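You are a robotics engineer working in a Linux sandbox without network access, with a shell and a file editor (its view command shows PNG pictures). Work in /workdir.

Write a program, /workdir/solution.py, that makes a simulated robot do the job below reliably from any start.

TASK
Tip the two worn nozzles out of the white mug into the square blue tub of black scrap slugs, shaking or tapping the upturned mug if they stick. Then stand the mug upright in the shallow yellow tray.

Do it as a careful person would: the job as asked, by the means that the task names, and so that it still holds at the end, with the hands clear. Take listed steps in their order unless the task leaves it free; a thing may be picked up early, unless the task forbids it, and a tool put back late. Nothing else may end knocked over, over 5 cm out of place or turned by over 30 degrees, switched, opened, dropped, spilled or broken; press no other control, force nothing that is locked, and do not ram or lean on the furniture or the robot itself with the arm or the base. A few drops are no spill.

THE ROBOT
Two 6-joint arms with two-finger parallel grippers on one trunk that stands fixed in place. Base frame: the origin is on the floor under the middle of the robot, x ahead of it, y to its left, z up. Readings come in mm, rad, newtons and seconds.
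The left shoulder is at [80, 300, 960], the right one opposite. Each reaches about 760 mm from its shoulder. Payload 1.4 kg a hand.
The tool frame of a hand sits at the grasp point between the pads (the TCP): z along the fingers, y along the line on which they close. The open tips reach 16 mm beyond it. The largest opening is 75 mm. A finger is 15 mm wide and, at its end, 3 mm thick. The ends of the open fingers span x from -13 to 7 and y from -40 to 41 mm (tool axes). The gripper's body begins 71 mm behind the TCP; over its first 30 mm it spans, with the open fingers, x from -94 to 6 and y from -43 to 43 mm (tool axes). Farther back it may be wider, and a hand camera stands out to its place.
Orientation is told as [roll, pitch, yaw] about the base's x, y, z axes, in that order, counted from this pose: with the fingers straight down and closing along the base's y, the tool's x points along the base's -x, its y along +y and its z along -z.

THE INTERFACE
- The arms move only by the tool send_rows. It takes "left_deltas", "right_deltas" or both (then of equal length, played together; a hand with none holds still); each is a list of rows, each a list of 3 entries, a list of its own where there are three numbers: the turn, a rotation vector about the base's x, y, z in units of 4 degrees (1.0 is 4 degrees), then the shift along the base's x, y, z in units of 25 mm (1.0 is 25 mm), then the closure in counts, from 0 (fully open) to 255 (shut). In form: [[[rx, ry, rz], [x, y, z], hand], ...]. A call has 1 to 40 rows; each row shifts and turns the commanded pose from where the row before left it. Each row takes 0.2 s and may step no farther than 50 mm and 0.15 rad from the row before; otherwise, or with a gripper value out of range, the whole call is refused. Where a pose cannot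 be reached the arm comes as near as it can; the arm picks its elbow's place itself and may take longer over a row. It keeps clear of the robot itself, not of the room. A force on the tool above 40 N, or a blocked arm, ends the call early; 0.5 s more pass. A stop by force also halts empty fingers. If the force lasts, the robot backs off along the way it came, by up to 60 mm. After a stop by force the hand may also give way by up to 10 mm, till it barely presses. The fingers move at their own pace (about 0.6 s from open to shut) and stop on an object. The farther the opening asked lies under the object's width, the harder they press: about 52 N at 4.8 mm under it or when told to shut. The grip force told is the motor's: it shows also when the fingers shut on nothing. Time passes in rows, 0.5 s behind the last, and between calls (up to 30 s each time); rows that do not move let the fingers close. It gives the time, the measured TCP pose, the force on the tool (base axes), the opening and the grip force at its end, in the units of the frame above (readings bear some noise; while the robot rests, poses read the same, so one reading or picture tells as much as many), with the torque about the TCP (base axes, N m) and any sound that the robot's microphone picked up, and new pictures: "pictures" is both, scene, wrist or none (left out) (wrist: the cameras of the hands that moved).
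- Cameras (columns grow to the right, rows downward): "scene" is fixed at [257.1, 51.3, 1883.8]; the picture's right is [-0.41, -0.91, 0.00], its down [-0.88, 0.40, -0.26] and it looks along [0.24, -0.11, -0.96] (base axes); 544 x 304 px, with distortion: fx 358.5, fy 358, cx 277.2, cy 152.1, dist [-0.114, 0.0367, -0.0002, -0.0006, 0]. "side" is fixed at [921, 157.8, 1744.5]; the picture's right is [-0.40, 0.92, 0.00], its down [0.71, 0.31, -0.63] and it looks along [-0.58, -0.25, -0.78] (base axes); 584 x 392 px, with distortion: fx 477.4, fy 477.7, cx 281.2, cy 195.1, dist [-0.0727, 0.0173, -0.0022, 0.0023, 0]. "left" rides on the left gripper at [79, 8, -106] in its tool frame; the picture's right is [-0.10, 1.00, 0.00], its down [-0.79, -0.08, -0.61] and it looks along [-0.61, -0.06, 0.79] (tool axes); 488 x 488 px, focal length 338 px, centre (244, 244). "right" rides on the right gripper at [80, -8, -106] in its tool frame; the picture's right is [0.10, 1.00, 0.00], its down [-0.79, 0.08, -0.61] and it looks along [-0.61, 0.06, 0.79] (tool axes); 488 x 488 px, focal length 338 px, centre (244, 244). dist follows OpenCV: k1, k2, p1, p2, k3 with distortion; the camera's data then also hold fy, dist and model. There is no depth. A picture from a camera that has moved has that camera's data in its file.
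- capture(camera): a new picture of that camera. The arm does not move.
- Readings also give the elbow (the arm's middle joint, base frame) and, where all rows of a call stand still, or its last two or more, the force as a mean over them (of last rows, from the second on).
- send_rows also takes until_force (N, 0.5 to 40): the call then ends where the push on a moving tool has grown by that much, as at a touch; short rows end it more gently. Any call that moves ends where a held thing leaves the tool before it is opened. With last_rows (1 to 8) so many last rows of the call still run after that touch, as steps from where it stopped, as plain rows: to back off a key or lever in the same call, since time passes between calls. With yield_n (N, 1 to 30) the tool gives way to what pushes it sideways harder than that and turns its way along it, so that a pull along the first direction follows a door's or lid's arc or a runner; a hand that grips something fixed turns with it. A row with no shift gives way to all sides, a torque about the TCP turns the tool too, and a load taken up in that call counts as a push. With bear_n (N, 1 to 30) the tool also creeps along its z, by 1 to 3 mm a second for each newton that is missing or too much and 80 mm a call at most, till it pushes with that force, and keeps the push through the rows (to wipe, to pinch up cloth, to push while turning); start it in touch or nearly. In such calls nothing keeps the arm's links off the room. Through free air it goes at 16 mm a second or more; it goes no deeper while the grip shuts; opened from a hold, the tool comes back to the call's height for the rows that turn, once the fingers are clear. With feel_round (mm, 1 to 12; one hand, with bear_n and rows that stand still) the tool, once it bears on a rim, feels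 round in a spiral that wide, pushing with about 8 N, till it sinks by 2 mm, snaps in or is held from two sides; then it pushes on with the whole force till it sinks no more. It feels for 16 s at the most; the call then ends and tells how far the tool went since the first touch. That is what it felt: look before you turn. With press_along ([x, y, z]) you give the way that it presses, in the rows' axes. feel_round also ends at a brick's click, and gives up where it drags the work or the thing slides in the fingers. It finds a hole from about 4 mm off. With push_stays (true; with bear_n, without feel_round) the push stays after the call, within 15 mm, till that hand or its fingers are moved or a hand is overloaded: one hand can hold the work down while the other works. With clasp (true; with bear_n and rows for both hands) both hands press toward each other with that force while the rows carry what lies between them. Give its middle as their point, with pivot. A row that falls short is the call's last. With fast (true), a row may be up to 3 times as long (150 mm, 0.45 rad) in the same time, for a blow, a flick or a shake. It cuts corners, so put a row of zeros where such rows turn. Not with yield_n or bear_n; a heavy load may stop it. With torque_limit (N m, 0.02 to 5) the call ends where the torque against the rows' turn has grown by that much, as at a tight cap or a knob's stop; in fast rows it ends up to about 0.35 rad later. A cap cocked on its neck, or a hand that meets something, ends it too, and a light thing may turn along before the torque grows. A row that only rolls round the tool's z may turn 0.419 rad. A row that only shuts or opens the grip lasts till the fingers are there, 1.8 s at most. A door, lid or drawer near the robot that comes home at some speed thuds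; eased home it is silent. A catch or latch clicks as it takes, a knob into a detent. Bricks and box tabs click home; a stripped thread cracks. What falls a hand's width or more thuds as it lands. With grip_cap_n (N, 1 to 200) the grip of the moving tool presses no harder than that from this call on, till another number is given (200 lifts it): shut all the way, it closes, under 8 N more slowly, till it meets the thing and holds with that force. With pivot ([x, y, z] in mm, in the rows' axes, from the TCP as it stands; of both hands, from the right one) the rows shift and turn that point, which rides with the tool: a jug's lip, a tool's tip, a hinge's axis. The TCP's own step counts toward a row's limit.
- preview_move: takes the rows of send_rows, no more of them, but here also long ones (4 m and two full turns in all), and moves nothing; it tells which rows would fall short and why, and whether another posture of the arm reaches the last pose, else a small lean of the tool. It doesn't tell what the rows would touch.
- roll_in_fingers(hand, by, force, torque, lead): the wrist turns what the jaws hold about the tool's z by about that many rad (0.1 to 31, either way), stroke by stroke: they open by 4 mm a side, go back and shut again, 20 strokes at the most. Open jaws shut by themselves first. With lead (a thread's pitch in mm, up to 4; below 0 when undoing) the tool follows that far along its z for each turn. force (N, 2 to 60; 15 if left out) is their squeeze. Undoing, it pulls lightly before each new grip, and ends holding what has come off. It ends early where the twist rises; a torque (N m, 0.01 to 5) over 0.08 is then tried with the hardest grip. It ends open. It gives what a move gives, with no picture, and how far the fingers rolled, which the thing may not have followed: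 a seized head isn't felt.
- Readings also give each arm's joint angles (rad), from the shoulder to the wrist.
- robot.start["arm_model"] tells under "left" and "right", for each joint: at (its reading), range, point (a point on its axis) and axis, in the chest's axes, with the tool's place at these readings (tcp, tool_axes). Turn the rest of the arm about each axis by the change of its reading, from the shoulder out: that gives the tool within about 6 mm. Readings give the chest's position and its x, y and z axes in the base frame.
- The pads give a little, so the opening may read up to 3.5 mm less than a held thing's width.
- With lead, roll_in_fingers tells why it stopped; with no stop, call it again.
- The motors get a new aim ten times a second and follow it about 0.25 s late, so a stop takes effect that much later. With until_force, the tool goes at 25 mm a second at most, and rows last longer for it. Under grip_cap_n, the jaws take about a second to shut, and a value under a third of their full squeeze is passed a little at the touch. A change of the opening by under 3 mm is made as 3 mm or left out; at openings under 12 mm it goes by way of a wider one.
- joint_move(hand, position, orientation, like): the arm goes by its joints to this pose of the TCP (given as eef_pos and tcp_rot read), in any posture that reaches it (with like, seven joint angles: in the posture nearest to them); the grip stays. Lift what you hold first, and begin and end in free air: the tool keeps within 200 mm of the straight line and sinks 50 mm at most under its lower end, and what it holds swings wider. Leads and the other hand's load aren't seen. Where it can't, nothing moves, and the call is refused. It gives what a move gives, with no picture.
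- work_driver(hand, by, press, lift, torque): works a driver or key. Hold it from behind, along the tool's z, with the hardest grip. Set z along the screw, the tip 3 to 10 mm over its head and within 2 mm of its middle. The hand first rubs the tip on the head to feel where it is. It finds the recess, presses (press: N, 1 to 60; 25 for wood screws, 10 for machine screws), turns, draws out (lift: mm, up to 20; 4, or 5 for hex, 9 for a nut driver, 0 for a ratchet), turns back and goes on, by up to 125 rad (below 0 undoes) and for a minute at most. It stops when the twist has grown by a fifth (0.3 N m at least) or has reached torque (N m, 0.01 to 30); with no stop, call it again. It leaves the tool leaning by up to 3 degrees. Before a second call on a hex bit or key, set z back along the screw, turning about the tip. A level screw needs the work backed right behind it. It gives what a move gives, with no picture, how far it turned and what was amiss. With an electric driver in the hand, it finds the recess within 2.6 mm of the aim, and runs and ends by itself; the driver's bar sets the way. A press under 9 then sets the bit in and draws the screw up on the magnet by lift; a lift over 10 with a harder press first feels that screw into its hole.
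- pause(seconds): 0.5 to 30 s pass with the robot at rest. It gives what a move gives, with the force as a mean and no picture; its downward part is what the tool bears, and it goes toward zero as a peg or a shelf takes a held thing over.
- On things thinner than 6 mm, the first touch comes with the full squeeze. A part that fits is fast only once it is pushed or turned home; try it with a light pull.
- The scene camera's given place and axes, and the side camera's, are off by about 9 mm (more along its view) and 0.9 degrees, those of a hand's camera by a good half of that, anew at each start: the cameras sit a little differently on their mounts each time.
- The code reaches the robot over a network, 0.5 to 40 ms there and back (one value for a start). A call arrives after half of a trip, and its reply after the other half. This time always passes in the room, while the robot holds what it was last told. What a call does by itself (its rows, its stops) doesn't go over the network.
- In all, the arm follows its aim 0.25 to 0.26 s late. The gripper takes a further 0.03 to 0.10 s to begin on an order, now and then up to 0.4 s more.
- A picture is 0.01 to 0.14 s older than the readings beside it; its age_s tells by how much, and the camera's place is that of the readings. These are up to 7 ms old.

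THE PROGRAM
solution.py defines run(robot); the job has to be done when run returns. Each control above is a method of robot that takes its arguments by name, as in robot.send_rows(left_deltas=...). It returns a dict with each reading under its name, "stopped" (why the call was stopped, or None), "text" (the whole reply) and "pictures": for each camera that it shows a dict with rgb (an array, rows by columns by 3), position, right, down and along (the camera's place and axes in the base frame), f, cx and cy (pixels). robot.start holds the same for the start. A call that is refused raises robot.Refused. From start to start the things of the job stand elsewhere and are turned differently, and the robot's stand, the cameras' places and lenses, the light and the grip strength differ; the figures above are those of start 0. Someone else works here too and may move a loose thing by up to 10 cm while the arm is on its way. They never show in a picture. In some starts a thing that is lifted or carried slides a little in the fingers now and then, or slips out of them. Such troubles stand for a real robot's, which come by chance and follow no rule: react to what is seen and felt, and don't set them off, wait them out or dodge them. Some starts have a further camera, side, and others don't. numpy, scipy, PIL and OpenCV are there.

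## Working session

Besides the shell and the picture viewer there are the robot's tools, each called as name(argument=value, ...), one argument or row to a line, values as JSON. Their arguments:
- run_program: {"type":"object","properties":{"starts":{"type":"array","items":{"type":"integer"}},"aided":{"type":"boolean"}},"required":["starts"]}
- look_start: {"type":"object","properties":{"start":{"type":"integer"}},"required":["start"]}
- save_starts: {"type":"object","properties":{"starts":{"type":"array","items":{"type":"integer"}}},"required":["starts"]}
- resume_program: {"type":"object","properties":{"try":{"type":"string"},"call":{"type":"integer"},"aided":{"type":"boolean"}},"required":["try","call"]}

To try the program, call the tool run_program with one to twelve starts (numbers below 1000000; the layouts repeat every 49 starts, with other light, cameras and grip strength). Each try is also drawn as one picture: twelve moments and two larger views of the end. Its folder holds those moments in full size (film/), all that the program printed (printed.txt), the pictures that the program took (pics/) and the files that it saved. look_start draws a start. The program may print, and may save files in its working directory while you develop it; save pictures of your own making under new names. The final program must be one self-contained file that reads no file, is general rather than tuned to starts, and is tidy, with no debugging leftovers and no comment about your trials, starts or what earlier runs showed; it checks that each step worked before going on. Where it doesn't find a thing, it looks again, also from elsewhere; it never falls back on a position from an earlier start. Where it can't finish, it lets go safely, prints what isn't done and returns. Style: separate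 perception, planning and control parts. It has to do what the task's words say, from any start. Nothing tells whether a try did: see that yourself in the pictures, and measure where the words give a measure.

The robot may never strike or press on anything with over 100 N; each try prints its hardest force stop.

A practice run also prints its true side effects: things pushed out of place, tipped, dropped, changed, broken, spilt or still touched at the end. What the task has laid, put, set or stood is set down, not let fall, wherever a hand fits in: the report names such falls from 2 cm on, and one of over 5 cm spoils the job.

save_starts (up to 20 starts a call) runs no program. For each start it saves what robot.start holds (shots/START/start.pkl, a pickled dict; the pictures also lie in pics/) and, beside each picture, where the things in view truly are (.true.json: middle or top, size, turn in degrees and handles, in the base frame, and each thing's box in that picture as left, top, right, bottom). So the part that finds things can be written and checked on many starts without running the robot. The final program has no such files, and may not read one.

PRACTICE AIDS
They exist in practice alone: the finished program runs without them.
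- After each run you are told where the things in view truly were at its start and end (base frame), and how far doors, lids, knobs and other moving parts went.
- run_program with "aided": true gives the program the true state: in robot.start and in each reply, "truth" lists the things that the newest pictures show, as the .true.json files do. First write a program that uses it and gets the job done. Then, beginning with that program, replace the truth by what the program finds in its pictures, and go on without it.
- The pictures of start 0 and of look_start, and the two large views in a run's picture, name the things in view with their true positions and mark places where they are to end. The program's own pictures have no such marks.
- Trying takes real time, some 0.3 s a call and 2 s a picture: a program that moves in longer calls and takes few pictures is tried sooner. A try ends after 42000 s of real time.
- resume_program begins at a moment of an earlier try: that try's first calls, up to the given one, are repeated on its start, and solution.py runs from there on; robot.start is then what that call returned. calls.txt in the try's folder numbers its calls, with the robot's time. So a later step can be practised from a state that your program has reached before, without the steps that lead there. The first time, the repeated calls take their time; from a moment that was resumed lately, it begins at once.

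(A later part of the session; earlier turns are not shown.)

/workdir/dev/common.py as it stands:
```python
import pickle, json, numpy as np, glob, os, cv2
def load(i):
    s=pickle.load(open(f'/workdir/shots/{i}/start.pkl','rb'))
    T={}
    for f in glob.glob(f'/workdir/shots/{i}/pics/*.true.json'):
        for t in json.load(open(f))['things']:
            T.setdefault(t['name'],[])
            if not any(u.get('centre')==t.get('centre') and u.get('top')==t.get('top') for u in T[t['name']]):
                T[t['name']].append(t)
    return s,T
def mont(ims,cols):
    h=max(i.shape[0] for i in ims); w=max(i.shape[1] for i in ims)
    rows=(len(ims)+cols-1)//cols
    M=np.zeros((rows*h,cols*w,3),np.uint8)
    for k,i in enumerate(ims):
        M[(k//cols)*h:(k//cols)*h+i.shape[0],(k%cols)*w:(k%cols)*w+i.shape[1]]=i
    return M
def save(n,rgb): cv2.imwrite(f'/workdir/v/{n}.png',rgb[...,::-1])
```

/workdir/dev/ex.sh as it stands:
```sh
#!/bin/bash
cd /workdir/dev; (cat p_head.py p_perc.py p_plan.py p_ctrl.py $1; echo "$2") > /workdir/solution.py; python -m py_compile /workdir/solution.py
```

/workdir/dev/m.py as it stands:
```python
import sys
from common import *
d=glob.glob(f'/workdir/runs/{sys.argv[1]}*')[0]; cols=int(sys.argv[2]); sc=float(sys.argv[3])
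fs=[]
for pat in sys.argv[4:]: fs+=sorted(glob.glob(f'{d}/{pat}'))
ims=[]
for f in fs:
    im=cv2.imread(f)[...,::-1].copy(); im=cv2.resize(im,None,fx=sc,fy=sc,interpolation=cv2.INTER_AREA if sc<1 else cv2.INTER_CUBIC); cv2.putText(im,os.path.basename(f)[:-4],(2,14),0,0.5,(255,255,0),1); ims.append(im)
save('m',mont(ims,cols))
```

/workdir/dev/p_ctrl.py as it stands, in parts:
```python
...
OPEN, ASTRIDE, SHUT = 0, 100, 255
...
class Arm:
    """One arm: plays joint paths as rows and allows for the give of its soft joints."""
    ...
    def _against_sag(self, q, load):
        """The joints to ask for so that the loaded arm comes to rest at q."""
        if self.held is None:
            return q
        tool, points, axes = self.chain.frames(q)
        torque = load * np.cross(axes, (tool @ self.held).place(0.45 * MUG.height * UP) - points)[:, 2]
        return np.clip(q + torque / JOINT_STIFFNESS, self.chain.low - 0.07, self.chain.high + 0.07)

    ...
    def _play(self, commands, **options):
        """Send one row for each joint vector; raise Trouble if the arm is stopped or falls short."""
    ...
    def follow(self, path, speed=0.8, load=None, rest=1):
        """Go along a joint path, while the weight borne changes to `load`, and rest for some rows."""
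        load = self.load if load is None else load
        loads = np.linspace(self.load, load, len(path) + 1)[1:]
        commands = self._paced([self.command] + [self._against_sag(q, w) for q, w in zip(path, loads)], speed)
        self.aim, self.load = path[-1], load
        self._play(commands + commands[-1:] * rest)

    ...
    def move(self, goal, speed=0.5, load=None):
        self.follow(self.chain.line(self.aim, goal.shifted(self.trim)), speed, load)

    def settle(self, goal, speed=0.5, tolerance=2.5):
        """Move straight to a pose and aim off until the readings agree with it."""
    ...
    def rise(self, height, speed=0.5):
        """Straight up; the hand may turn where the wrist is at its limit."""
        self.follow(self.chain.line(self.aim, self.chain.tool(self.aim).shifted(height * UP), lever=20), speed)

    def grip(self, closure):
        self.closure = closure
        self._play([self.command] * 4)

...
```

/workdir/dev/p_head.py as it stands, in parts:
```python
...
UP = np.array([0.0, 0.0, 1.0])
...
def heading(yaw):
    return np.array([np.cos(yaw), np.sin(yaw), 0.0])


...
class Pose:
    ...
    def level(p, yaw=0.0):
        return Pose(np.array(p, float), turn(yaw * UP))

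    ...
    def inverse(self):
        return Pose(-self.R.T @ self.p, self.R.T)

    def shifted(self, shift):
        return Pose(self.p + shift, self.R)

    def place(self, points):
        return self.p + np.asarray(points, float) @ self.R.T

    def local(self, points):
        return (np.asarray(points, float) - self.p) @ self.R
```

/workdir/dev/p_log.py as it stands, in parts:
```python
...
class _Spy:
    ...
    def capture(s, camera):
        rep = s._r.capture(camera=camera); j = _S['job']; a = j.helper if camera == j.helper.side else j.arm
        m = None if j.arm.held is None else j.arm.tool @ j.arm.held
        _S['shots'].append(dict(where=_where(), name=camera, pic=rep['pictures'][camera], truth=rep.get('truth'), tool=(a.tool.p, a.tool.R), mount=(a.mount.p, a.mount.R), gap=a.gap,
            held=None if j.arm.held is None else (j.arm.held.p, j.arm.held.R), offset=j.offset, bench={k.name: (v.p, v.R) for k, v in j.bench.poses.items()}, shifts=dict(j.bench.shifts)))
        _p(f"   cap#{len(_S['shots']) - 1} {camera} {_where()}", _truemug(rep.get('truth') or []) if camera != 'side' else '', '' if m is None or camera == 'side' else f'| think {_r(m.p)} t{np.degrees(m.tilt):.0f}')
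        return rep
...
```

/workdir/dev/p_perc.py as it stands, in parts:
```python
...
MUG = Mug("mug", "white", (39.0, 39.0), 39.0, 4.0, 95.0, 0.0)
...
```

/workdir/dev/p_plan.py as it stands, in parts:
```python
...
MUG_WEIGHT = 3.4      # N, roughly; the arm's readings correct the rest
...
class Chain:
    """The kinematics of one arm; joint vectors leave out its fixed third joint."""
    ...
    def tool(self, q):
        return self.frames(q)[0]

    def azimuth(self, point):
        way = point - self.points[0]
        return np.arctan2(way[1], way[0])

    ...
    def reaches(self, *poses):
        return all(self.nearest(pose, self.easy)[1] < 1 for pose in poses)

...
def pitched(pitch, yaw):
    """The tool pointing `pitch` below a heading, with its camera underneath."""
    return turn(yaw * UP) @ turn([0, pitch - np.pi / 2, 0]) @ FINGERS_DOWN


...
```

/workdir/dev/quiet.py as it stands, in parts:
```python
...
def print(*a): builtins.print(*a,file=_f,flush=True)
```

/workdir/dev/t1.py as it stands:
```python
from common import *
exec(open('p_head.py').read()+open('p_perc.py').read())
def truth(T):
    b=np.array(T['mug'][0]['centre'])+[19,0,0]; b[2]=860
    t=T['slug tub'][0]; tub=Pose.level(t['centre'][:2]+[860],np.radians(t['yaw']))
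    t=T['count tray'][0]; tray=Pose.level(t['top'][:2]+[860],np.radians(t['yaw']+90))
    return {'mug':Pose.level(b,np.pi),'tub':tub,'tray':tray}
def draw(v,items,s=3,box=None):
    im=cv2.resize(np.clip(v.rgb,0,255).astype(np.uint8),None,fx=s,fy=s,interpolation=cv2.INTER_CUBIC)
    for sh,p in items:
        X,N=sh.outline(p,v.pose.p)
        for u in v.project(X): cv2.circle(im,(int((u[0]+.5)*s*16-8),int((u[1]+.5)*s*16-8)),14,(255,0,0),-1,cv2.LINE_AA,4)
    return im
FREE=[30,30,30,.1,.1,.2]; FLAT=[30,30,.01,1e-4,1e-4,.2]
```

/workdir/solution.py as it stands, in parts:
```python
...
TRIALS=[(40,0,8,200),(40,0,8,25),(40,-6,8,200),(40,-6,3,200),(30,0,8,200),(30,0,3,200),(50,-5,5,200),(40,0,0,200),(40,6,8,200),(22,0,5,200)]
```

```bash
cd /workdir/dev; cat > t14.py <<'EOF'
exec(open('t1.py').read()+open('p_plan.py').read())
import time,sys
np.set_printoptions(linewidth=200,suppress=True)
def pinch(chain, foot, yaw, pitch, side):
    across = 35 * heading(yaw + side * np.pi / 2)
    return Pose(foot + across + 5 * heading(yaw) + (MUG.height - 10) * UP, pitched(pitch, yaw))
def maxpitch(ch,foot,lift):
    for p in range(80,10,-5):
        t=pinch(ch,foot,ch.azimuth(foot+[0,35*ch.outward,0]),np.radians(p),ch.outward)
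        if ch.reaches(t,t.shifted(lift*UP)): return p
    return 0
for i in range(40):
    s,T=load(i); G=truth(T); row=f"{i:2d} mug{G['mug'].p[:2].round()} tray{G['tray'].p[:2].round()} tub{G['tub'].p[:2].round()}".replace('.','')
    for side in('left','right'):
        ch=Chain(s,side); tr=G['tray']
        near=min((tr.place([x,y,4]) for x in(-28,0,28) for y in(-8,0,8)),key=lambda p:np.linalg.norm((p-ch.points[0])[:2]))
        row+=f" | {side[0]} {maxpitch(ch,G['mug'].p,50)} {maxpitch(ch,tr.p,50)} {maxpitch(ch,near,50)}"
    print(row)
print(ch.points.round(),ch.rest.p.round(),np.degrees(ch.low).round(),np.degrees(ch.high).round())
EOF
python t14.py
```

```text
 0 mug[521 170] tray[531  41] tub[ 558 -151] | l 70 60 65 | r 30 50 55
 1 mug[521 204] tray[520  69] tub[ 466 -114] | l 70 65 70 | r 25 45 50
 2 mug[532 160] tray[556  18] tub[ 570 -185] | l 65 50 55 | r 30 45 55
 3 mug[521 255] tray[520 120] tub[ 490 -174] | l 70 65 70 | r 15 40 45
 4 mug[471 344] tray[470 209] tub[453 -59] | l 80 80 80 | r 0 35 40
 5 mug[571 220] tray[570  85] tub[ 528 -109] | l 60 55 60 | r 15 35 40
 6 mug[553 160] tray[552  25] tub[ 488 -179] | l 65 50 60 | r 30 45 50
 7 mug[518 160] tray[517  25] tub[ 492 -135] | l 70 60 65 | r 35 55 60
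 8 mug[571 254] tray[500  91] tub[ 495 -110] | l 65 70 70 | r 0 45 55
 9 mug[471 207] tray[470  72] tub[446 -99] | l 80 70 75 | r 35 55 60
10 mug[471 340] tray[470 205] tub[486  24] | l 80 80 80 | r 0 35 40
11 mug[521 211] tray[500  77] tub[560 -83] | l 70 65 70 | r 25 50 55
12 mug[521 269] tray[520 134] tub[ 467 -128] | l 70 70 70 | r 0 40 45
13 mug[521 277] tray[543 144] tub[489 -44] | l 70 65 70 | r 0 35 40
14 mug[571 250] tray[551  94] tub[ 507 -114] | l 65 60 65 | r 0 40 45
15 mug[521 257] tray[464  87] tub[ 489 -168] | l 70 75 75 | r 15 55 55
16 mug[428 160] tray[427  25] tub[ 481 -171] | l 80 75 75 | r 45 70 70
17 mug[521 137] tray[520   2] tub[ 553 -160] | l 70 55 60 | r 35 55 60
18 mug[450 210] tray[487  74] tub[ 463 -114] | l 80 70 75 | r 35 50 55
19 mug[521 250] tray[537  74] tub[ 494 -136] | l 70 60 65 | r 15 45 45
20 mug[521 258] tray[520 123] tub[513 -70] | l 70 65 70 | r 15 40 45
21 mug[521 220] tray[542  87] tub[555 -77] | l 70 60 65 | r 25 40 45
22 mug[417 160] tray[416  25] tub[ 446 -181] | l 80 75 75 | r 50 70 70
23 mug[460 160] tray[439  32] tub[ 547 -189] | l 75 70 75 | r 45 65 70
24 mug[378 110] tray[377 -25] tub[ 499 -222] | l 80 75 75 | r 60 80 80
25 mug[521  86] tray[520 -49] tub[ 530 -204] | l 65 50 55 | r 45 60 65
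26 mug[471 160] tray[470  25] tub[ 540 -154] | l 75 65 70 | r 40 60 65
27 mug[471 270] tray[470 135] tub[456 -72] | l 80 75 80 | r 20 45 50
28 mug[568 160] tray[531  28] tub[ 540 -174] | l 60 55 60 | r 25 50 55
29 mug[521 100] tray[520 -35] tub[ 530 -190] | l 65 50 55 | r 45 60 65
30 mug[521  77] tray[520 -58] tub[ 530 -213] | l 65 50 55 | r 45 60 65
31 mug[521 277] tray[517 156] tub[494 -56] | l 70 70 75 | r 0 35 40
32 mug[521 226] tray[520  91] tub[ 534 -107] | l 70 65 70 | r 20 45 50
33 mug[521  35] tray[ 520 -100] tub[ 530 -255] | l 60 45 50 | r 50 65 70
34 mug[453 110] tray[452 -25] tub[ 507 -245] | l 75 65 70 | r 50 70 75
35 mug[521 240] tray[520 105] tub[532 -87] | l 70 65 70 | r 20 40 45
36 mug[571 278] tray[496 100] tub[ 570 -107] | l 65 70 75 | r 0 45 50
37 mug[521 283] tray[520 148] tub[535 -95] | l 70 70 75 | r 0 35 40
38 mug[571 125] tray[570 -10] tub[ 610 -182] | l 55 45 50 | r 30 50 55
39 mug[550 110] tray[528 -21] tub[ 505 -233] | l 60 50 55 | r 35 55 60
[[  60. -300.  919.]
 [  80. -300.  960.]
 [ 116. -300. 1222.]
 [ 349. -300. 1125.]
 [ 389. -300. 1051.]
 [ 349. -300. 1016.]] [ 306. -299.  884.] [-143.  -83.   27.  -83.   18. -113.] [168. 113. 170.  83. 162. 113.]
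```

```bash
cd /workdir/dev; cat > e1.py <<'EOF'
import builtins
_f=open('dbg.txt','w')
def P(*a,**k): builtins.print(*a,file=_f,flush=True,**k)
def run(robot):
    arm=Arm(robot,'left'); ch=arm.chain
    def mug():
        T=robot.capture(camera='left')['truth']; m=[t for t in T if t['name']=='mug']
        if not m: m=[t for t in robot.capture(camera='side')['truth'] if t['name']=='mug']
        m=m[0]; return np.array(m['centre'])-19*heading(np.radians(m['yaw'])),m['yaw'],m['tilt']
    m=[t for t in robot.start['truth'] if t['name']=='mug'][0]; c=np.array(m['centre'])+[19,0,0]; c[2]=860; home=c.copy()
    arm.rise(150)
    for pd,d,cap in TRIALS:
        p=np.radians(pd); yaw=ch.azimuth(c+[0,39,0]); f=heading(yaw); n=np.cross(UP,f)
        rear=-(d/np.tan(p)+6.5/np.sin(p)); front=16*np.cos(p)+5*np.sin(p)+max(0,(d+16*np.sin(p)-5*np.cos(p))*np.tan(p-np.radians(53)))
        g=Pose(c+35.5*n-(rear+front)/2*f+(95-d)*UP,pitched(p,yaw))
        if not ch.reaches(g,g.shifted(50*UP)): P('skip',pd); continue
        try:
            arm.closure=ASTRIDE; arm.move(g.shifted(50*UP),speed=.8); arm.settle(g,speed=.35,tolerance=2)
            c0,y0,_=mug(); rel=arm.tool.p-c0
            arm.closure=SHUT; arm._play([arm.command]*7,grip_cap_n=cap)
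            c1,y1,t1=mug(); arm.held=arm.tool.inverse()@Pose.level(c)
            P(f'p{pd} d{d} cap{cap}: depth{47.5-rel[2]:.0f} fw{rel@f:.0f} moved{(c1-c0)@f:.0f} dyaw{(y1-y0+180)%360-180:.0f} | shut {arm.gap} t{t1:.0f}',end='')
            def note(tag,pic=True):
                if pic: cc,_,tt=mug()
                P(f' | {tag} {arm.gap}'+(f' t{tt:.0f} h{arm.tool.local(cc).round().astype(int)}' if pic else ''),end='')
            arm.follow([arm.aim],speed=.2,load=MUG_WEIGHT); arm.rise(100,speed=.4); note('lift')
            top=ch.tool(arm.aim); q0=arm.aim
            for tag,dq in (('roll',[0,0,0,0,0,70]),('up',[0,0,0,-45,0,0]),('both',[0,0,0,-45,0,-90])):
                arm.follow([q0+np.radians(dq)],speed=.8); arm.follow([q0],speed=.8); note(tag,0)
            for k in range(3): arm._play([arm._against_sag(q0+[0,0,s*.06,0,0,0],arm.load) for s in(1,0,1,0,1,0,0)],fast=True)
            note('shake')
            goal=Pose.level(home)@arm.held.inverse()
            arm.move(goal.shifted(15*UP)); arm.move(goal.shifted(-3*UP),speed=.2,load=0.)
        except Trouble as e: P(e,end='')
        arm.held=None; arm.load=0.; arm.grip(ASTRIDE)
        c,_,t=mug(); c[2]=860; arm.rise(60,speed=.4); arm.trim*=0; P('')
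        if t>10: return
EOF
./ex.sh e1.py "TRIALS=[(60,8,200),(60,14,200),(50,6,200),(50,12,200),(68,12,200),(55,8,200),(55,2,200),(60,10,25),(50,6,25),(60,10,12)]"
```

```text
(no output)
```

run_program(
  starts=[0,33],
  aided=true,
)

```text
start 0: the program ran to its end; ended at 433 s after 220 calls; force stops 0; side effects: none; picture: runs/014_start0/film.png
truly, at the start (base frame, mm): mug middle [502.0, 170.0, 907.0], turned 180.0 degrees; slug tub middle [558.0, -151.0, 895.0], turned 79.0 degrees; flush nozzle middle [535.0, 170.0, 877.0], turned -90.0 degrees; flush nozzle middle [505.0, 170.0, 877.0], turned -90.0 degrees; count tray top [531.0, 41.0, 864.0], turned -91.0 degrees; round slug middle [537.0, -173.0, 871.0], turned -176.0 degrees; hexagon slug middle [563.0, -196.0, 871.0], turned -106.0 degrees; star slug middle [518.0, -145.0, 871.0], turned -104.0 degrees; square slug middle [566.0, -151.0, 871.0], turned -117.0 degrees; spline slug middle [591.0, -178.0, 885.0], turned 140.0 degrees; clover slug middle [593.0, -178.0, 871.0], turned 147.0 degrees; oval slug middle [546.0, -120.0, 871.0], turned -14.0 degrees; wire cutter three length handwheel middle [327.0, 90.0, 787.0], turned to 0.0 degrees (shut 0.0, open 360.0); cross slug middle [602.0, -145.0, 871.0], turned -8.0 degrees; round slug middle [581.0, -114.0, 871.0], turned 14.0 degrees; counting tray middle [531.0, 41.0, 875.0], turned -91.0 degrees
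truly, at the end (base frame, mm): mug middle [532.0, 196.0, 907.0], turned -162.0 degrees; slug tub middle [558.0, -151.0, 895.0], turned 79.0 degrees; flush nozzle middle [554.0, 185.0, 877.0], turned -57.0 degrees; flush nozzle middle [531.0, 204.0, 877.0], turned 10.0 degrees; count tray top [531.0, 41.0, 864.0], turned -91.0 degrees; round slug middle [537.0, -173.0, 871.0], turned -176.0 degrees; hexagon slug middle [563.0, -196.0, 871.0], turned -106.0 degrees; star slug middle [518.0, -145.0, 871.0], turned -104.0 degrees; square slug middle [566.0, -151.0, 871.0], turned -117.0 degrees; spline slug middle [591.0, -178.0, 885.0], turned 140.0 degrees; clover slug middle [593.0, -178.0, 871.0], turned 147.0 degrees; oval slug middle [546.0, -120.0, 871.0], turned -14.0 degrees; cross slug middle [602.0, -145.0, 871.0], turned -8.0 degrees; round slug middle [581.0, -114.0, 871.0], turned 14.0 degrees; counting tray middle [531.0, 41.0, 875.0], turned -91.0 degrees; shop rag middle [650.0, -360.0, 687.0], its own corners [[563.0, -281.0, 686.0], [562.0, -441.0, 686.0], [739.0, -449.0, 686.0], [738.0, -272.0, 686.0]], 99% lying open
truly, parts that move: wire cutter three length handwheel turns from 0 (shut) to 360 (open) degrees: 0 at the start, 0 to 0 on the way, 0 at the end; wire cutter three toggle clamp turns from 0 (shut) to 72 (open) degrees: -0 at the start, -0 to -0 on the way, -0 at the end; wire cutter three clamp arm turns from 0 (shut) to 72 (open) degrees: 1 at the start, 1 to 1 on the way, 1 at the end; wire cutter three upper arm slides from -40 (shut) to 40 (open) mm: -0 at the start, -0 to -0 on the way, -0 at the end

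start 33: the program ran to its end; ended at 377 s after 188 calls; force stops 0; side effects: none; picture: runs/014_start33/film.png
truly, at the start (base frame, mm): mug middle [502.0, 35.0, 907.0], turned 180.0 degrees; slug tub middle [530.0, -255.0, 895.0], turned -90.0 degrees; flush nozzle middle [535.0, 35.0, 877.0], turned -90.0 degrees; flush nozzle middle [505.0, 35.0, 877.0], turned -90.0 degrees; count tray top [520.0, -100.0, 864.0], turned -90.0 degrees; cross slug middle [488.0, -269.0, 871.0], turned -177.0 degrees; spline slug middle [493.0, -235.0, 885.0], turned -29.0 degrees; round slug middle [514.0, -296.0, 871.0], turned -155.0 degrees; square slug middle [523.0, -257.0, 871.0], turned 73.0 degrees; hexagon slug middle [517.0, -211.0, 871.0], turned 85.0 degrees; oval slug middle [547.0, -283.0, 871.0], turned 177.0 degrees; round slug middle [547.0, -230.0, 871.0], turned 15.0 degrees; star slug middle [570.0, -253.0, 871.0], turned 87.0 degrees; counting tray middle [520.0, -100.0, 875.0], turned -90.0 degrees; wire cutter three length handwheel middle [327.0, -10.0, 787.0], turned to 0.0 degrees (shut 0.0, open 360.0); shop rag middle [650.0, -460.0, 687.0], its own corners [[563.0, -381.0, 686.0], [562.0, -541.0, 686.0], [739.0, -549.0, 686.0], [738.0, -372.0, 686.0]], 99% lying open
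truly, at the end (base frame, mm): mug middle [529.0, 31.0, 907.0], turned -152.0 degrees; slug tub middle [530.0, -255.0, 895.0], turned -90.0 degrees; flush nozzle middle [537.0, 21.0, 877.0], turned -159.0 degrees; count tray top [520.0, -100.0, 864.0], turned -90.0 degrees; cross slug middle [488.0, -269.0, 871.0], turned -177.0 degrees; spline slug middle [493.0, -235.0, 885.0], turned -29.0 degrees; round slug middle [514.0, -296.0, 871.0], turned -155.0 degrees; square slug middle [523.0, -257.0, 871.0], turned 73.0 degrees; hexagon slug middle [517.0, -211.0, 871.0], turned 85.0 degrees; counting tray middle [520.0, -100.0, 875.0], turned -90.0 degrees; oval slug middle [547.0, -283.0, 871.0], turned 177.0 degrees; round slug middle [547.0, -230.0, 871.0], turned 15.0 degrees; star slug middle [570.0, -253.0, 871.0], turned 87.0 degrees; wire cutter three length handwheel middle [327.0, -10.0, 787.0], turned to 0.0 degrees (shut 0.0, open 360.0); wire cutter three toggle clamp middle [766.0, -140.0, 1092.0], turned to -0.0 degrees (shut 0.0, open 72.0); wire cutter three clamp arm middle [838.0, -140.0, 1077.0], turned to 1.0 degrees (shut 0.0, open 72.0)
truly, parts that move: wire cutter three length handwheel turns from 0 (shut) to 360 (open) degrees: 0 at the start, 0 to 0 on the way, 0 at the end; wire cutter three toggle clamp turns from 0 (shut) to 72 (open) degrees: -0 at the start, -0 to -0 on the way, -0 at the end; wire cutter three clamp arm turns from 0 (shut) to 72 (open) degrees: 1 at the start, 1 to 1 on the way, 1 at the end; wire cutter three clamp pad slides from 0 (shut) to 2 (open) mm: -0 at the start, -0 to -0 on the way, -0 at the end; wire cutter three upper arm slides from -40 (shut) to 40 (open) mm: -0 at the start, -0 to -0 on the way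, -0 at the end
```

```bash
cd /workdir/runs; cat 014_start0/dbg.txt 014_start33/dbg.txt
```

```text
p60 d8 cap200: depth10 fw-3 moved-0 dyaw0 | shut 6.4 t2 | lift 6.4 t2 h[ 16 -35  34] | roll 5.8 | up 5.8 | both 5.8 | shake 5.8 t6 h[ 16 -37  45]
p60 d14 cap200: depth13 fw0 moved3 dyaw3 | shut 6.1 t4 | lift 6.1 t4 h[ 14 -36  28] | roll 6.1 | up 6.1 | both 5.8 | shake 5.8 t5 h[ 15 -37  32]
p50 d6 cap200: depth5 fw-0 moved-0 dyaw0 | shut 6.1 t1 | lift 6.1 t0 h[ 28 -33  33] | roll 6.1 | up 5.5 | both 5.2 | shake 5.2 t5 h[ 26 -35  40]
p50 d12 cap200: depth12 fw2 moved0 dyaw1 | shut 7.5 t1 | lift 7.2 t1 h[ 25 -33  28] | roll 7.2 | up 7.2 | both 7.0 | shake 6.7 t4 h[ 23 -34  31]
p68 d12 cap200: depth11 fw-3 moved1 dyaw4 | shut 6.1 t3 | lift 6.1 t6 h[  9 -35  36] | roll 5.8 | up 5.5 | both 4.3 | shake 4.3 t1 h[ 18 -35  48]
p55 d8 cap200: depth9 fw-1 moved-0 dyaw1 | shut 6.7 t1 | lift 5.8 t4 h[ 21 -33  34] | roll 5.8 | up 5.8 | both 5.5 | shake 5.5 t7 h[ 19 -36  37]
p55 d2 cap200: depth1 fw-1 moved4 dyaw4 | shut 5.8 t1 | lift 5.8 t1 h[ 24 -36  39] | roll 5.8 | up 5.8 | both 4.3 | shake 4.3 t7 h[ 23 -35  49]
p60 d10 cap25: depth9 fw-1 moved-1 dyaw-1 | shut 6.4 t3the left arm was stopped (stopped in row 6 (left hand): the held thing left the tool; the commanded pose is now the measured one)
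p50 d6 cap25: depth5 fw0 moved0 dyaw1 | shut 6.1 t1 | lift 6.1 t2 h[ 25 -35  31] | roll 5.8 | up 5.8 | both 5.8 | shake 5.8 t6 h[ 23 -34  38]
p60 d10 cap12: depth13 fw-1 moved-3 dyaw-4 | shut 7.0 t1the left arm was stopped (stopped in row 7 (left hand): the held thing left the tool; the commanded pose is now the measured one)
p60 d8 cap200: depth2 fw-0 moved5 dyaw6 | shut 5.6 t0 | lift 5.6 t7 h[ 22 -34  45] | roll 5.6 | up 5.6 | both 3.4 | shake 3.4 t9 h[ 26 -33  60]
p60 d14 cap200: depth12 fw-0 moved1 dyaw3 | shut 6.8 t1 | lift 6.8 t9 h[ 17 -35  33] | roll 6.8 | up 5.9 | both 5.6 | shake 5.6 t17 h[ 16 -35  48]
p50 d6 cap200: depth5 fw-1 moved0 dyaw0 | shut 6.5 t0 | lift 6.5 t2 h[ 26 -36  34] | roll 6.5 | up 6.5 | both 6.5 | shake 6.5 t2 h[ 26 -36  34]
p50 d12 cap200: depth11 fw2 moved2 dyaw2 | shut 7.4 t1the left arm was stopped (stopped in row 6 (left hand): the held thing left the tool; the commanded pose is now the measured one)
skip 68
p55 d8 cap200: depth6 fw0 moved1 dyaw5 | shut 5.9 t2 | lift 5.9 t3 h[ 23 -38  38] | roll 5.6 | up 5.3 | both 3.4 | shake 3.1 t9 h[ 33 -31  66]
p55 d2 cap200: depth2 fw-2 moved-1 dyaw0 | shut 5.9 t1 | lift 5.9 t5 h[ 25 -35  39] | roll 5.9 | up 5.9 | both 5.0 | shake 5.0 t9 h[ 23 -35  46]
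p60 d10 cap25: depth8 fw-1 moved2 dyaw3 | shut 6.2 t0 | lift 6.2 t8 h[ 20 -36  41] | roll 5.9 | up 5.6 | both 3.4 | shake 3.4 t7 h[ 31 -31  60]
p50 d6 cap25: depth8 fw-2 moved-1 dyaw-1 | shut 6.2 t0 | lift 6.2 t2 h[ 26 -36  33] | roll 5.9 | up 5.9 | both 5.0 | shake 3.7 t11 h[ 28 -34  57]
skip 60
```

```bash
cd /workdir/dev; python - <<'EOF'
s=open('e1.py').read()
a=s.index("    for pd,d,cap in TRIALS:"); b=s.index("        if not ch.reaches")
s=s[:a]+"""    myaw=180.
    for pd,r,z,cap in TRIALS:
        p=np.radians(pd); yaw=np.radians(myaw-180); f=heading(yaw); n=np.cross(UP,f); d=(r,z)
        R=pitched(p,yaw); g=Pose(c-r*f+z*UP-R@[6.5,0,16],R)
"""+s[b:]
s=s.replace("arm.move(g.shifted(50*UP),speed=.8);","arm.move(g.shifted(30*UP-35*f),speed=.8);")
s=s.replace("Pose.level(c)","Pose.level(c,yaw)").replace("c,_,t=mug(); c[2]=860; arm.rise(60,speed=.4);","c,myaw,t=mug(); c[2]=860; arm.move(ch.tool(arm.aim).shifted(30*UP-35*f),speed=.4);")
s=s.replace("depth{47.5-rel[2]:.0f} fw{rel@f:.0f}","tip{(tip@-f):.0f},{tip[2]+47.5:.0f}").replace("rel=arm.tool.p-c0","tip=arm.tool.place([6.5,0,16])-c0")
open('e2.py','w').write(s)
EOF
./ex.sh e2.py "TRIALS=[(45,52,16,200),(45,52,35,200),(35,50,45,200),(45,52,25,200),(30,49,60,200),(45,52,16,25),(45,52,35,25),(35,50,45,25)]"
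```

```text
(no output)
```

run_program(
  starts=[0,33],
  aided=true,
)

```text
start 0: the program ran to its end; ended at 19 s after 12 calls; force stops 0; side effects: mug tipped; picture: runs/015_start0/film.png
truly, at the start (base frame, mm): mug middle [502.0, 170.0, 907.0], turned 180.0 degrees; slug tub middle [558.0, -151.0, 895.0], turned 79.0 degrees; flush nozzle middle [535.0, 170.0, 877.0], turned -90.0 degrees; flush nozzle middle [505.0, 170.0, 877.0], turned -90.0 degrees; count tray top [531.0, 41.0, 864.0], turned -91.0 degrees; round slug middle [537.0, -173.0, 871.0], turned -176.0 degrees; hexagon slug middle [563.0, -196.0, 871.0], turned -106.0 degrees; star slug middle [518.0, -145.0, 871.0], turned -104.0 degrees; square slug middle [566.0, -151.0, 871.0], turned -117.0 degrees; spline slug middle [591.0, -178.0, 885.0], turned 140.0 degrees; clover slug middle [593.0, -178.0, 871.0], turned 147.0 degrees; oval slug middle [546.0, -120.0, 871.0], turned -14.0 degrees; wire cutter three length handwheel middle [327.0, 90.0, 787.0], turned to 0.0 degrees (shut 0.0, open 360.0); cross slug middle [602.0, -145.0, 871.0], turned -8.0 degrees; round slug middle [581.0, -114.0, 871.0], turned 14.0 degrees; counting tray middle [531.0, 41.0, 875.0], turned -91.0 degrees
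truly, at the end (base frame, mm): mug middle [439.0, 139.0, 901.0], turned 153.0 degrees; slug tub middle [558.0, -151.0, 895.0], turned 79.0 degrees; flush nozzle middle [465.0, 136.0, 882.0], turned -9.0 degrees; count tray top [532.0, 37.0, 864.0], turned -89.0 degrees; round slug middle [537.0, -173.0, 871.0], turned -176.0 degrees; hexagon slug middle [563.0, -196.0, 871.0], turned -106.0 degrees; star slug middle [518.0, -145.0, 871.0], turned -104.0 degrees; square slug middle [566.0, -151.0, 871.0], turned -117.0 degrees; counting tray middle [532.0, 37.0, 875.0], turned -89.0 degrees; spline slug middle [591.0, -178.0, 885.0], turned 140.0 degrees; clover slug middle [593.0, -178.0, 871.0], turned 147.0 degrees; oval slug middle [546.0, -120.0, 871.0], turned -14.0 degrees; cross slug middle [602.0, -145.0, 871.0], turned -8.0 degrees; round slug middle [581.0, -114.0, 871.0], turned 14.0 degrees; wire cutter three length handwheel middle [327.0, 90.0, 787.0], turned to 0.0 degrees (shut 0.0, open 360.0); shop rag middle [650.0, -360.0, 687.0], its own corners [[563.0, -281.0, 686.0], [562.0, -441.0, 686.0], [739.0, -449.0, 686.0], [738.0, -272.0, 686.0]], 99% lying open
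truly, parts that move: wire cutter three length handwheel turns from 0 (shut) to 360 (open) degrees: 0 at the start, 0 to 0 on the way, 0 at the end

start 33: the program ran to its end; ended at 19 s after 12 calls; force stops 0; side effects: mug tipped; picture: runs/015_start33/film.png
truly, at the start (base frame, mm): mug middle [502.0, 35.0, 907.0], turned 180.0 degrees; slug tub middle [530.0, -255.0, 895.0], turned -90.0 degrees; flush nozzle middle [535.0, 35.0, 877.0], turned -90.0 degrees; flush nozzle middle [505.0, 35.0, 877.0], turned -90.0 degrees; count tray top [520.0, -100.0, 864.0], turned -90.0 degrees; cross slug middle [488.0, -269.0, 871.0], turned -177.0 degrees; spline slug middle [493.0, -235.0, 885.0], turned -29.0 degrees; round slug middle [514.0, -296.0, 871.0], turned -155.0 degrees; square slug middle [523.0, -257.0, 871.0], turned 73.0 degrees; hexagon slug middle [517.0, -211.0, 871.0], turned 85.0 degrees; oval slug middle [547.0, -283.0, 871.0], turned 177.0 degrees; round slug middle [547.0, -230.0, 871.0], turned 15.0 degrees; star slug middle [570.0, -253.0, 871.0], turned 87.0 degrees; counting tray middle [520.0, -100.0, 875.0], turned -90.0 degrees; wire cutter three length handwheel middle [327.0, -10.0, 787.0], turned to 0.0 degrees (shut 0.0, open 360.0); shop rag middle [650.0, -460.0, 687.0], its own corners [[563.0, -381.0, 686.0], [562.0, -541.0, 686.0], [739.0, -549.0, 686.0], [738.0, -372.0, 686.0]], 99% lying open
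truly, at the end (base frame, mm): mug middle [427.0, 77.0, 890.0], turned -128.0 degrees; slug tub middle [530.0, -255.0, 895.0], turned -90.0 degrees; flush nozzle middle [447.0, 89.0, 874.0], turned -179.0 degrees; count tray top [520.0, -100.0, 864.0], turned -90.0 degrees; cross slug middle [488.0, -269.0, 871.0], turned -177.0 degrees; spline slug middle [493.0, -235.0, 885.0], turned -29.0 degrees; round slug middle [514.0, -296.0, 871.0], turned -155.0 degrees; counting tray middle [520.0, -100.0, 875.0], turned -90.0 degrees; square slug middle [523.0, -257.0, 871.0], turned 73.0 degrees; hexagon slug middle [517.0, -211.0, 871.0], turned 85.0 degrees; oval slug middle [547.0, -283.0, 871.0], turned 177.0 degrees; round slug middle [547.0, -230.0, 871.0], turned 15.0 degrees; star slug middle [570.0, -253.0, 871.0], turned 87.0 degrees; wire cutter three length handwheel middle [327.0, -10.0, 787.0], turned to 0.0 degrees (shut 0.0, open 360.0); wire cutter three toggle clamp middle [766.0, -140.0, 1092.0], turned to -0.0 degrees (shut 0.0, open 72.0); shop rag middle [650.0, -460.0, 687.0], its own corners [[563.0, -381.0, 686.0], [562.0, -541.0, 686.0], [739.0, -549.0, 686.0], [738.0, -372.0, 686.0]], 99% lying open
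truly, parts that move: wire cutter three length handwheel turns from 0 (shut) to 360 (open) degrees: 0 at the start, 0 to 0 on the way, 0 at the end; wire cutter three toggle clamp turns from 0 (shut) to 72 (open) degrees: -0 at the start, -0 to -0 on the way, -0 at the end
```

```bash
cd /workdir/runs; cat 015_start0/dbg.txt 015_start33/dbg.txt
```

```text
p45 d(52, 16) cap200: tip52,17 moved1 dyaw1 | shut 13.9 t2the left arm was stopped (stopped in row 10 (left hand): the held thing left the tool; the commanded pose is now the measured one)
p45 d(52, 16) cap200: tip53,17 moved0 dyaw0 | shut 14.3 t0the left arm was stopped (stopped in row 10 (left hand): the held thing left the tool; the commanded pose is now the measured one)
```

```bash
cd /workdir/dev; ls ../runs/015_start0/film ../runs/015_start0/pics | tr '\n' ' '; cat ../runs/015_start0/calls.txt | tr '\n' ';'; python m.py 015_start0 4 0.75 'pics/*left.png' 'pics/*side.png'
```

```text
../runs/015_start0/film: 00_0s.png 01_0s.png 02_6s.png 03_6s.png 04_6s.png 05_11s.png 06_11s.png 07_17s.png 08_17s.png 09_17s.png 10_19s.png 11_19s.png  ../runs/015_start0/pics: 000_left.json 000_left.png 000_right.json 000_right.png 000_scene.json 000_scene.png 000_side.json 000_side.png 006_left.json 006_left.png 009_left.json 009_left.png 014_left.json 014_left.png 1 3.0 s send_rows;2 5.7 s send_rows;3 7.7 s send_rows;4 9.0 s send_rows;5 9.0 s capture;6 11.1 s send_rows;7 11.1 s capture;8 13.0 s send_rows;9 15.8 s send_rows;10 17.1 s send_rows;11 17.1 s capture;12 18.8 s send_rows;
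```

View /workdir/v/m.png

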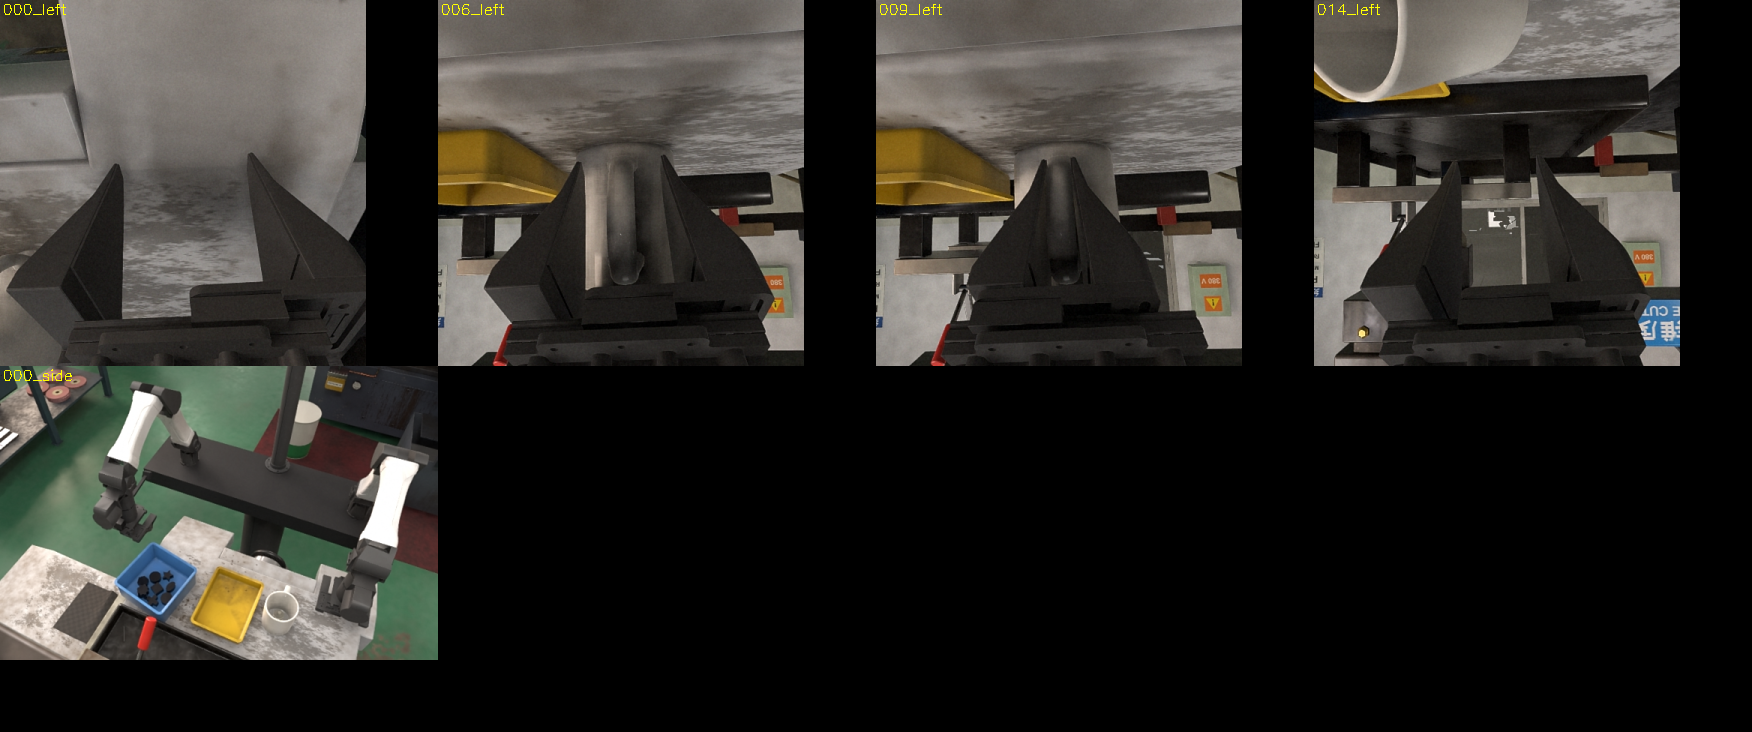

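run_program(
  starts=[1,10],
  aided=true,
)

```text
start 1: the program ran to its end; ended at 29 s after 16 calls; force stops 0; side effects: mug tipped; nozzle on the floor; mug was dropped, not set down; picture: runs/016_start1/film.png
truly, at the start (base frame, mm): mug middle [502.0, 204.0, 907.0], turned 180.0 degrees; slug tub middle [466.0, -114.0, 895.0], turned -56.0 degrees; flush nozzle middle [535.0, 204.0, 877.0], turned -90.0 degrees; flush nozzle middle [505.0, 204.0, 877.0], turned -90.0 degrees; count tray top [520.0, 69.0, 864.0], turned -90.0 degrees; cross slug middle [439.0, -149.0, 871.0], turned -143.0 degrees; round slug middle [475.0, -157.0, 871.0], turned -121.0 degrees; spline slug middle [424.0, -118.0, 885.0], turned 4.0 degrees; square slug middle [461.0, -120.0, 871.0], turned 107.0 degrees; oval slug middle [496.0, -128.0, 871.0], turned -150.0 degrees; hexagon slug middle [431.0, -85.0, 871.0], turned 118.0 degrees; round slug middle [466.0, -84.0, 871.0], turned 49.0 degrees; star slug middle [499.0, -91.0, 871.0], turned 121.0 degrees; counting tray middle [520.0, 69.0, 875.0], turned -90.0 degrees; wire cutter three length handwheel middle [327.0, 40.0, 787.0], turned to 0.0 degrees (shut 0.0, open 360.0); shop rag middle [650.0, -410.0, 687.0], its own corners [[563.0, -331.0, 686.0], [562.0, -491.0, 686.0], [739.0, -499.0, 686.0], [738.0, -322.0, 686.0]], 99% lying open
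truly, at the end (base frame, mm): mug middle [502.0, 219.0, 891.0], turned 59.0 degrees; slug tub middle [466.0, -114.0, 895.0], turned -56.0 degrees; flush nozzle middle [640.0, 241.0, 869.0], turned -48.0 degrees; count tray top [520.0, 65.0, 864.0], turned -89.0 degrees; cross slug middle [439.0, -149.0, 871.0], turned -143.0 degrees; round slug middle [475.0, -157.0, 871.0], turned -121.0 degrees; spline slug middle [424.0, -118.0, 885.0], turned 4.0 degrees; square slug middle [461.0, -120.0, 871.0], turned 107.0 degrees; oval slug middle [496.0, -128.0, 871.0], turned -150.0 degrees; hexagon slug middle [431.0, -85.0, 871.0], turned 118.0 degrees; round slug middle [466.0, -84.0, 871.0], turned 49.0 degrees; star slug middle [499.0, -91.0, 871.0], turned 121.0 degrees; shop rag middle [650.0, -410.0, 687.0], its own corners [[563.0, -331.0, 686.0], [562.0, -491.0, 686.0], [739.0, -499.0, 686.0], [738.0, -322.0, 686.0]], 99% lying open; counting tray middle [520.0, 65.0, 875.0], turned -89.0 degrees; wire cutter three length handwheel middle [327.0, 40.0, 787.0], turned to 0.0 degrees (shut 0.0, open 360.0); wire cutter three toggle clamp middle [766.0, -90.0, 1092.0], turned to -0.0 degrees (shut 0.0, open 72.0)
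truly, parts that move: wire cutter three length handwheel turns from 0 (shut) to 360 (open) degrees: 0 at the start, 0 to 0 on the way, 0 at the end; wire cutter three toggle clamp turns from 0 (shut) to 72 (open) degrees: -0 at the start, -0 to -0 on the way, -0 at the end

start 10: the program ran to its end; ended at 116 s after 61 calls; force stops 0; side effects: mug tipped; picture: runs/016_start10/film.png
truly, at the start (base frame, mm): mug middle [452.0, 340.0, 907.0], turned 180.0 degrees; slug tub middle [486.0, 24.0, 895.0], turned -36.0 degrees; flush nozzle middle [485.0, 340.0, 877.0], turned -90.0 degrees; flush nozzle middle [455.0, 340.0, 877.0], turned -90.0 degrees; count tray top [470.0, 205.0, 864.0], turned -90.0 degrees; shop rag middle [600.0, -360.0, 687.0], its own corners [[513.0, -281.0, 686.0], [512.0, -441.0, 686.0], [689.0, -449.0, 686.0], [688.0, -272.0, 686.0]], 99% lying open; cross slug middle [472.0, -19.0, 871.0], turned -123.0 degrees; round slug middle [509.0, -13.0, 871.0], turned -101.0 degrees; spline slug middle [448.0, 6.0, 885.0], turned 24.0 degrees; square slug middle [483.0, 17.0, 871.0], turned 127.0 degrees; hexagon slug middle [443.0, 39.0, 871.0], turned 138.0 degrees; oval slug middle [519.0, 21.0, 871.0], turned -130.0 degrees; round slug middle [476.0, 52.0, 871.0], turned 69.0 degrees; star slug middle [509.0, 57.0, 871.0], turned 141.0 degrees; wire cutter three length handwheel middle [277.0, 90.0, 787.0], turned to 0.0 degrees (shut 0.0, open 360.0); wire cutter three wire speed switch middle [503.0, 793.0, 599.0], turned to 60.0 degrees (shut 0.0, open 60.0)
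truly, at the end (base frame, mm): mug middle [508.0, 345.0, 916.0], turned -94.0 degrees; slug tub middle [486.0, 24.0, 895.0], turned -36.0 degrees; count tray top [470.0, 205.0, 864.0], turned -90.0 degrees; counting tray middle [470.0, 205.0, 875.0], turned -90.0 degrees; shop rag middle [600.0, -360.0, 687.0], its own corners [[513.0, -281.0, 686.0], [512.0, -441.0, 686.0], [689.0, -449.0, 686.0], [688.0, -272.0, 686.0]], 99% lying open; cross slug middle [473.0, -19.0, 871.0], turned -123.0 degrees; round slug middle [509.0, -13.0, 871.0], turned -101.0 degrees; spline slug middle [448.0, 6.0, 885.0], turned 24.0 degrees; round slug middle [476.0, 52.0, 871.0], turned 69.0 degrees; hexagon slug middle [443.0, 39.0, 871.0], turned 138.0 degrees; wire cutter three length handwheel middle [277.0, 90.0, 787.0], turned to 0.0 degrees (shut 0.0, open 360.0); star slug middle [509.0, 57.0, 871.0], turned 141.0 degrees; square slug middle [483.0, 17.0, 871.0], turned 127.0 degrees; oval slug middle [519.0, 21.0, 871.0], turned -130.0 degrees
truly, parts that move: wire cutter three length handwheel turns from 0 (shut) to 360 (open) degrees: 0 at the start, 0 to 0 on the way, 0 at the end; wire cutter three wire speed switch turns from 0 (shut) to 60 (open) degrees: 60 at the start, 60 to 60 on the way, 60 at the end; wire cutter three upper arm slides from -40 (shut) to 40 (open) mm: -0 at the start, -0 to -0 on the way, -0 at the end
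```

```bash
cd /workdir/runs; cat 016_start1/dbg.txt 016_start10/dbg.txt
```

```text
p45 d(52, 16) cap200: tip51,18 moved1 dyaw0 | shut 15.6 t1 | lift 14.0 t93 h[18 -9 48] | roll 14.0the left arm was stopped (stopped in row 10 (left hand): the held thing left the tool; the commanded pose is now the measured one)
p45 d(52, 16) cap200: tip52,17 moved1 dyaw-1 | shut 13.9 t2the left arm was stopped (stopped in row 9 (left hand): the held thing left the tool; the commanded pose is now the measured one)
p45 d(52, 35) cap200: tip53,35 moved3 dyaw-2 | shut 12.9 t1 | lift 12.9 t1 h[-39  -1  46] | roll 12.6 | up 12.2 | both 12.2 | shake 12.2 t14 h[-29   0  51]
p35 d(50, 45) cap200: tip49,46 moved1 dyaw-1 | shut 12.9 t0 | lift 13.9 t31 h[16  1 65] | roll 13.9 | up 13.9 | both 13.6 | shake 13.3 t52 h[40  4 60]
```

```bash
cd /workdir/dev; cat > e3.py <<'EOF'
import builtins
_f=open('dbg.txt','w')
def P(*a,**k): builtins.print(*a,file=_f,flush=True,**k)
def run(robot):
    arm=Arm(robot,'left'); ch=arm.chain; last={}
    class Spy:
        start=robot.start; Refused=robot.Refused
        def send_rows(s,**k): last['r']=robot.send_rows(**k); return last['r']
    arm.robot=Spy()
    def mug(pic=False):
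        m=[t for t in (robot.capture(camera='side') if pic else last['r']).get('truth',[]) if t['name']=='mug']
        if not m: return mug(True)
        m=m[0]; return np.array(m['centre'])-19*heading(np.radians(m['yaw'])),m['yaw'],m['tilt']
    arm.rise(150); c,myaw,_=mug(True); c[2]=860; home=c.copy()
    for kind,pd,a,b in TRIALS:
        p=np.radians(pd)
        if kind=='h':
            yaw=np.radians(myaw-180); f=heading(yaw); R=pitched(p,yaw); g=Pose(c-a*f+b*UP,R); off=-40*R[:,2]+10*UP; hy=0
        else:
            yaw=ch.azimuth(c+[0,39,0]); f=heading(yaw); d=a
            rear=-(d/np.tan(p)+6.5/np.sin(p)); front=16*np.cos(p)+5*np.sin(p)+max(0,(d+16*np.sin(p)-5*np.cos(p))*np.tan(p-np.radians(53)))
            g=Pose(c+35.5*np.cross(UP,f)+(b-(rear+front)/2)*f+(95-d)*UP,pitched(p,yaw)); off=50*UP
        if not ch.reaches(g,g.shifted(30*UP)): P('skip',pd); continue
        try:
            arm.closure=ASTRIDE; arm.move(g.shifted(off+60*UP),speed=.8); arm.move(g.shifted(off),speed=.8); arm.settle(g,speed=.35,tolerance=1.5)
            arm.closure=SHUT; arm._play([arm.command]*5,grip_cap_n=200)
            c1,y1,t1=mug(True); rel=arm.tool.p-c1; arm.held=arm.tool.inverse()@Pose.level(c,np.radians(myaw))
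            P(f'{kind} p{pd} {a},{b}: at {-rel@f:.0f},{rel[2]+47.5:.0f} g{arm.gap} t{t1:.0f} |',end='')
            arm.follow([arm.aim],speed=.2,load=MUG_WEIGHT); arm.rise(28,speed=.3); t0=0
            for cap in (200,40,32,25,20,16,12,9,6):
                arm._play([arm.command]*4,grip_cap_n=cap); cc,_,t=mug(cap==200)
                if cap==200: t0=t; z0=cc[2]; P(f' z{cc[2]-907.5:.0f}',end='')
                P(f" {last['r']['left_finger_force']:.0f}:{t:.0f}",end='')
                if t>8 or cc[2]<z0-8: break
        except Trouble as e: P(' LOST',end='')
        try:
            goal=Pose.level(c,np.radians(myaw))@arm.held.inverse(); arm.move(goal.shifted(-2*UP),speed=.2,load=0.)
        except Trouble: pass
        arm.held=None; arm.load=0.; arm.closure=ASTRIDE
        for k in range(2):
            try: arm._play([arm.command]*3,grip_cap_n=200); arm.move(g.shifted(off),speed=.4); arm.move(g.shifted(off+60*UP)); break
            except Trouble: pass
        c,myaw,t=mug(True); c[2]=860; arm.trim*=0; P('')
        if t>10: return
EOF
./ex.sh e3.py "TRIALS=[('h',30,65,78),('h',30,60,81),('h',15,61,80),('h',45,60,80),('h',60,62,78),('h',30,69,70),('h',45,68,72),('h',60,69,68),('h',30,72,57),('h',45,72,57),('h',60,71,55),('h',15,72,62),('h',30,64,57),('h',30,78,60),('h',45,62,66),('w',40,6,0),('w',55,8,0),('w',65,14,0),('w',40,13,0)]"
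```

```text
(no output)
```

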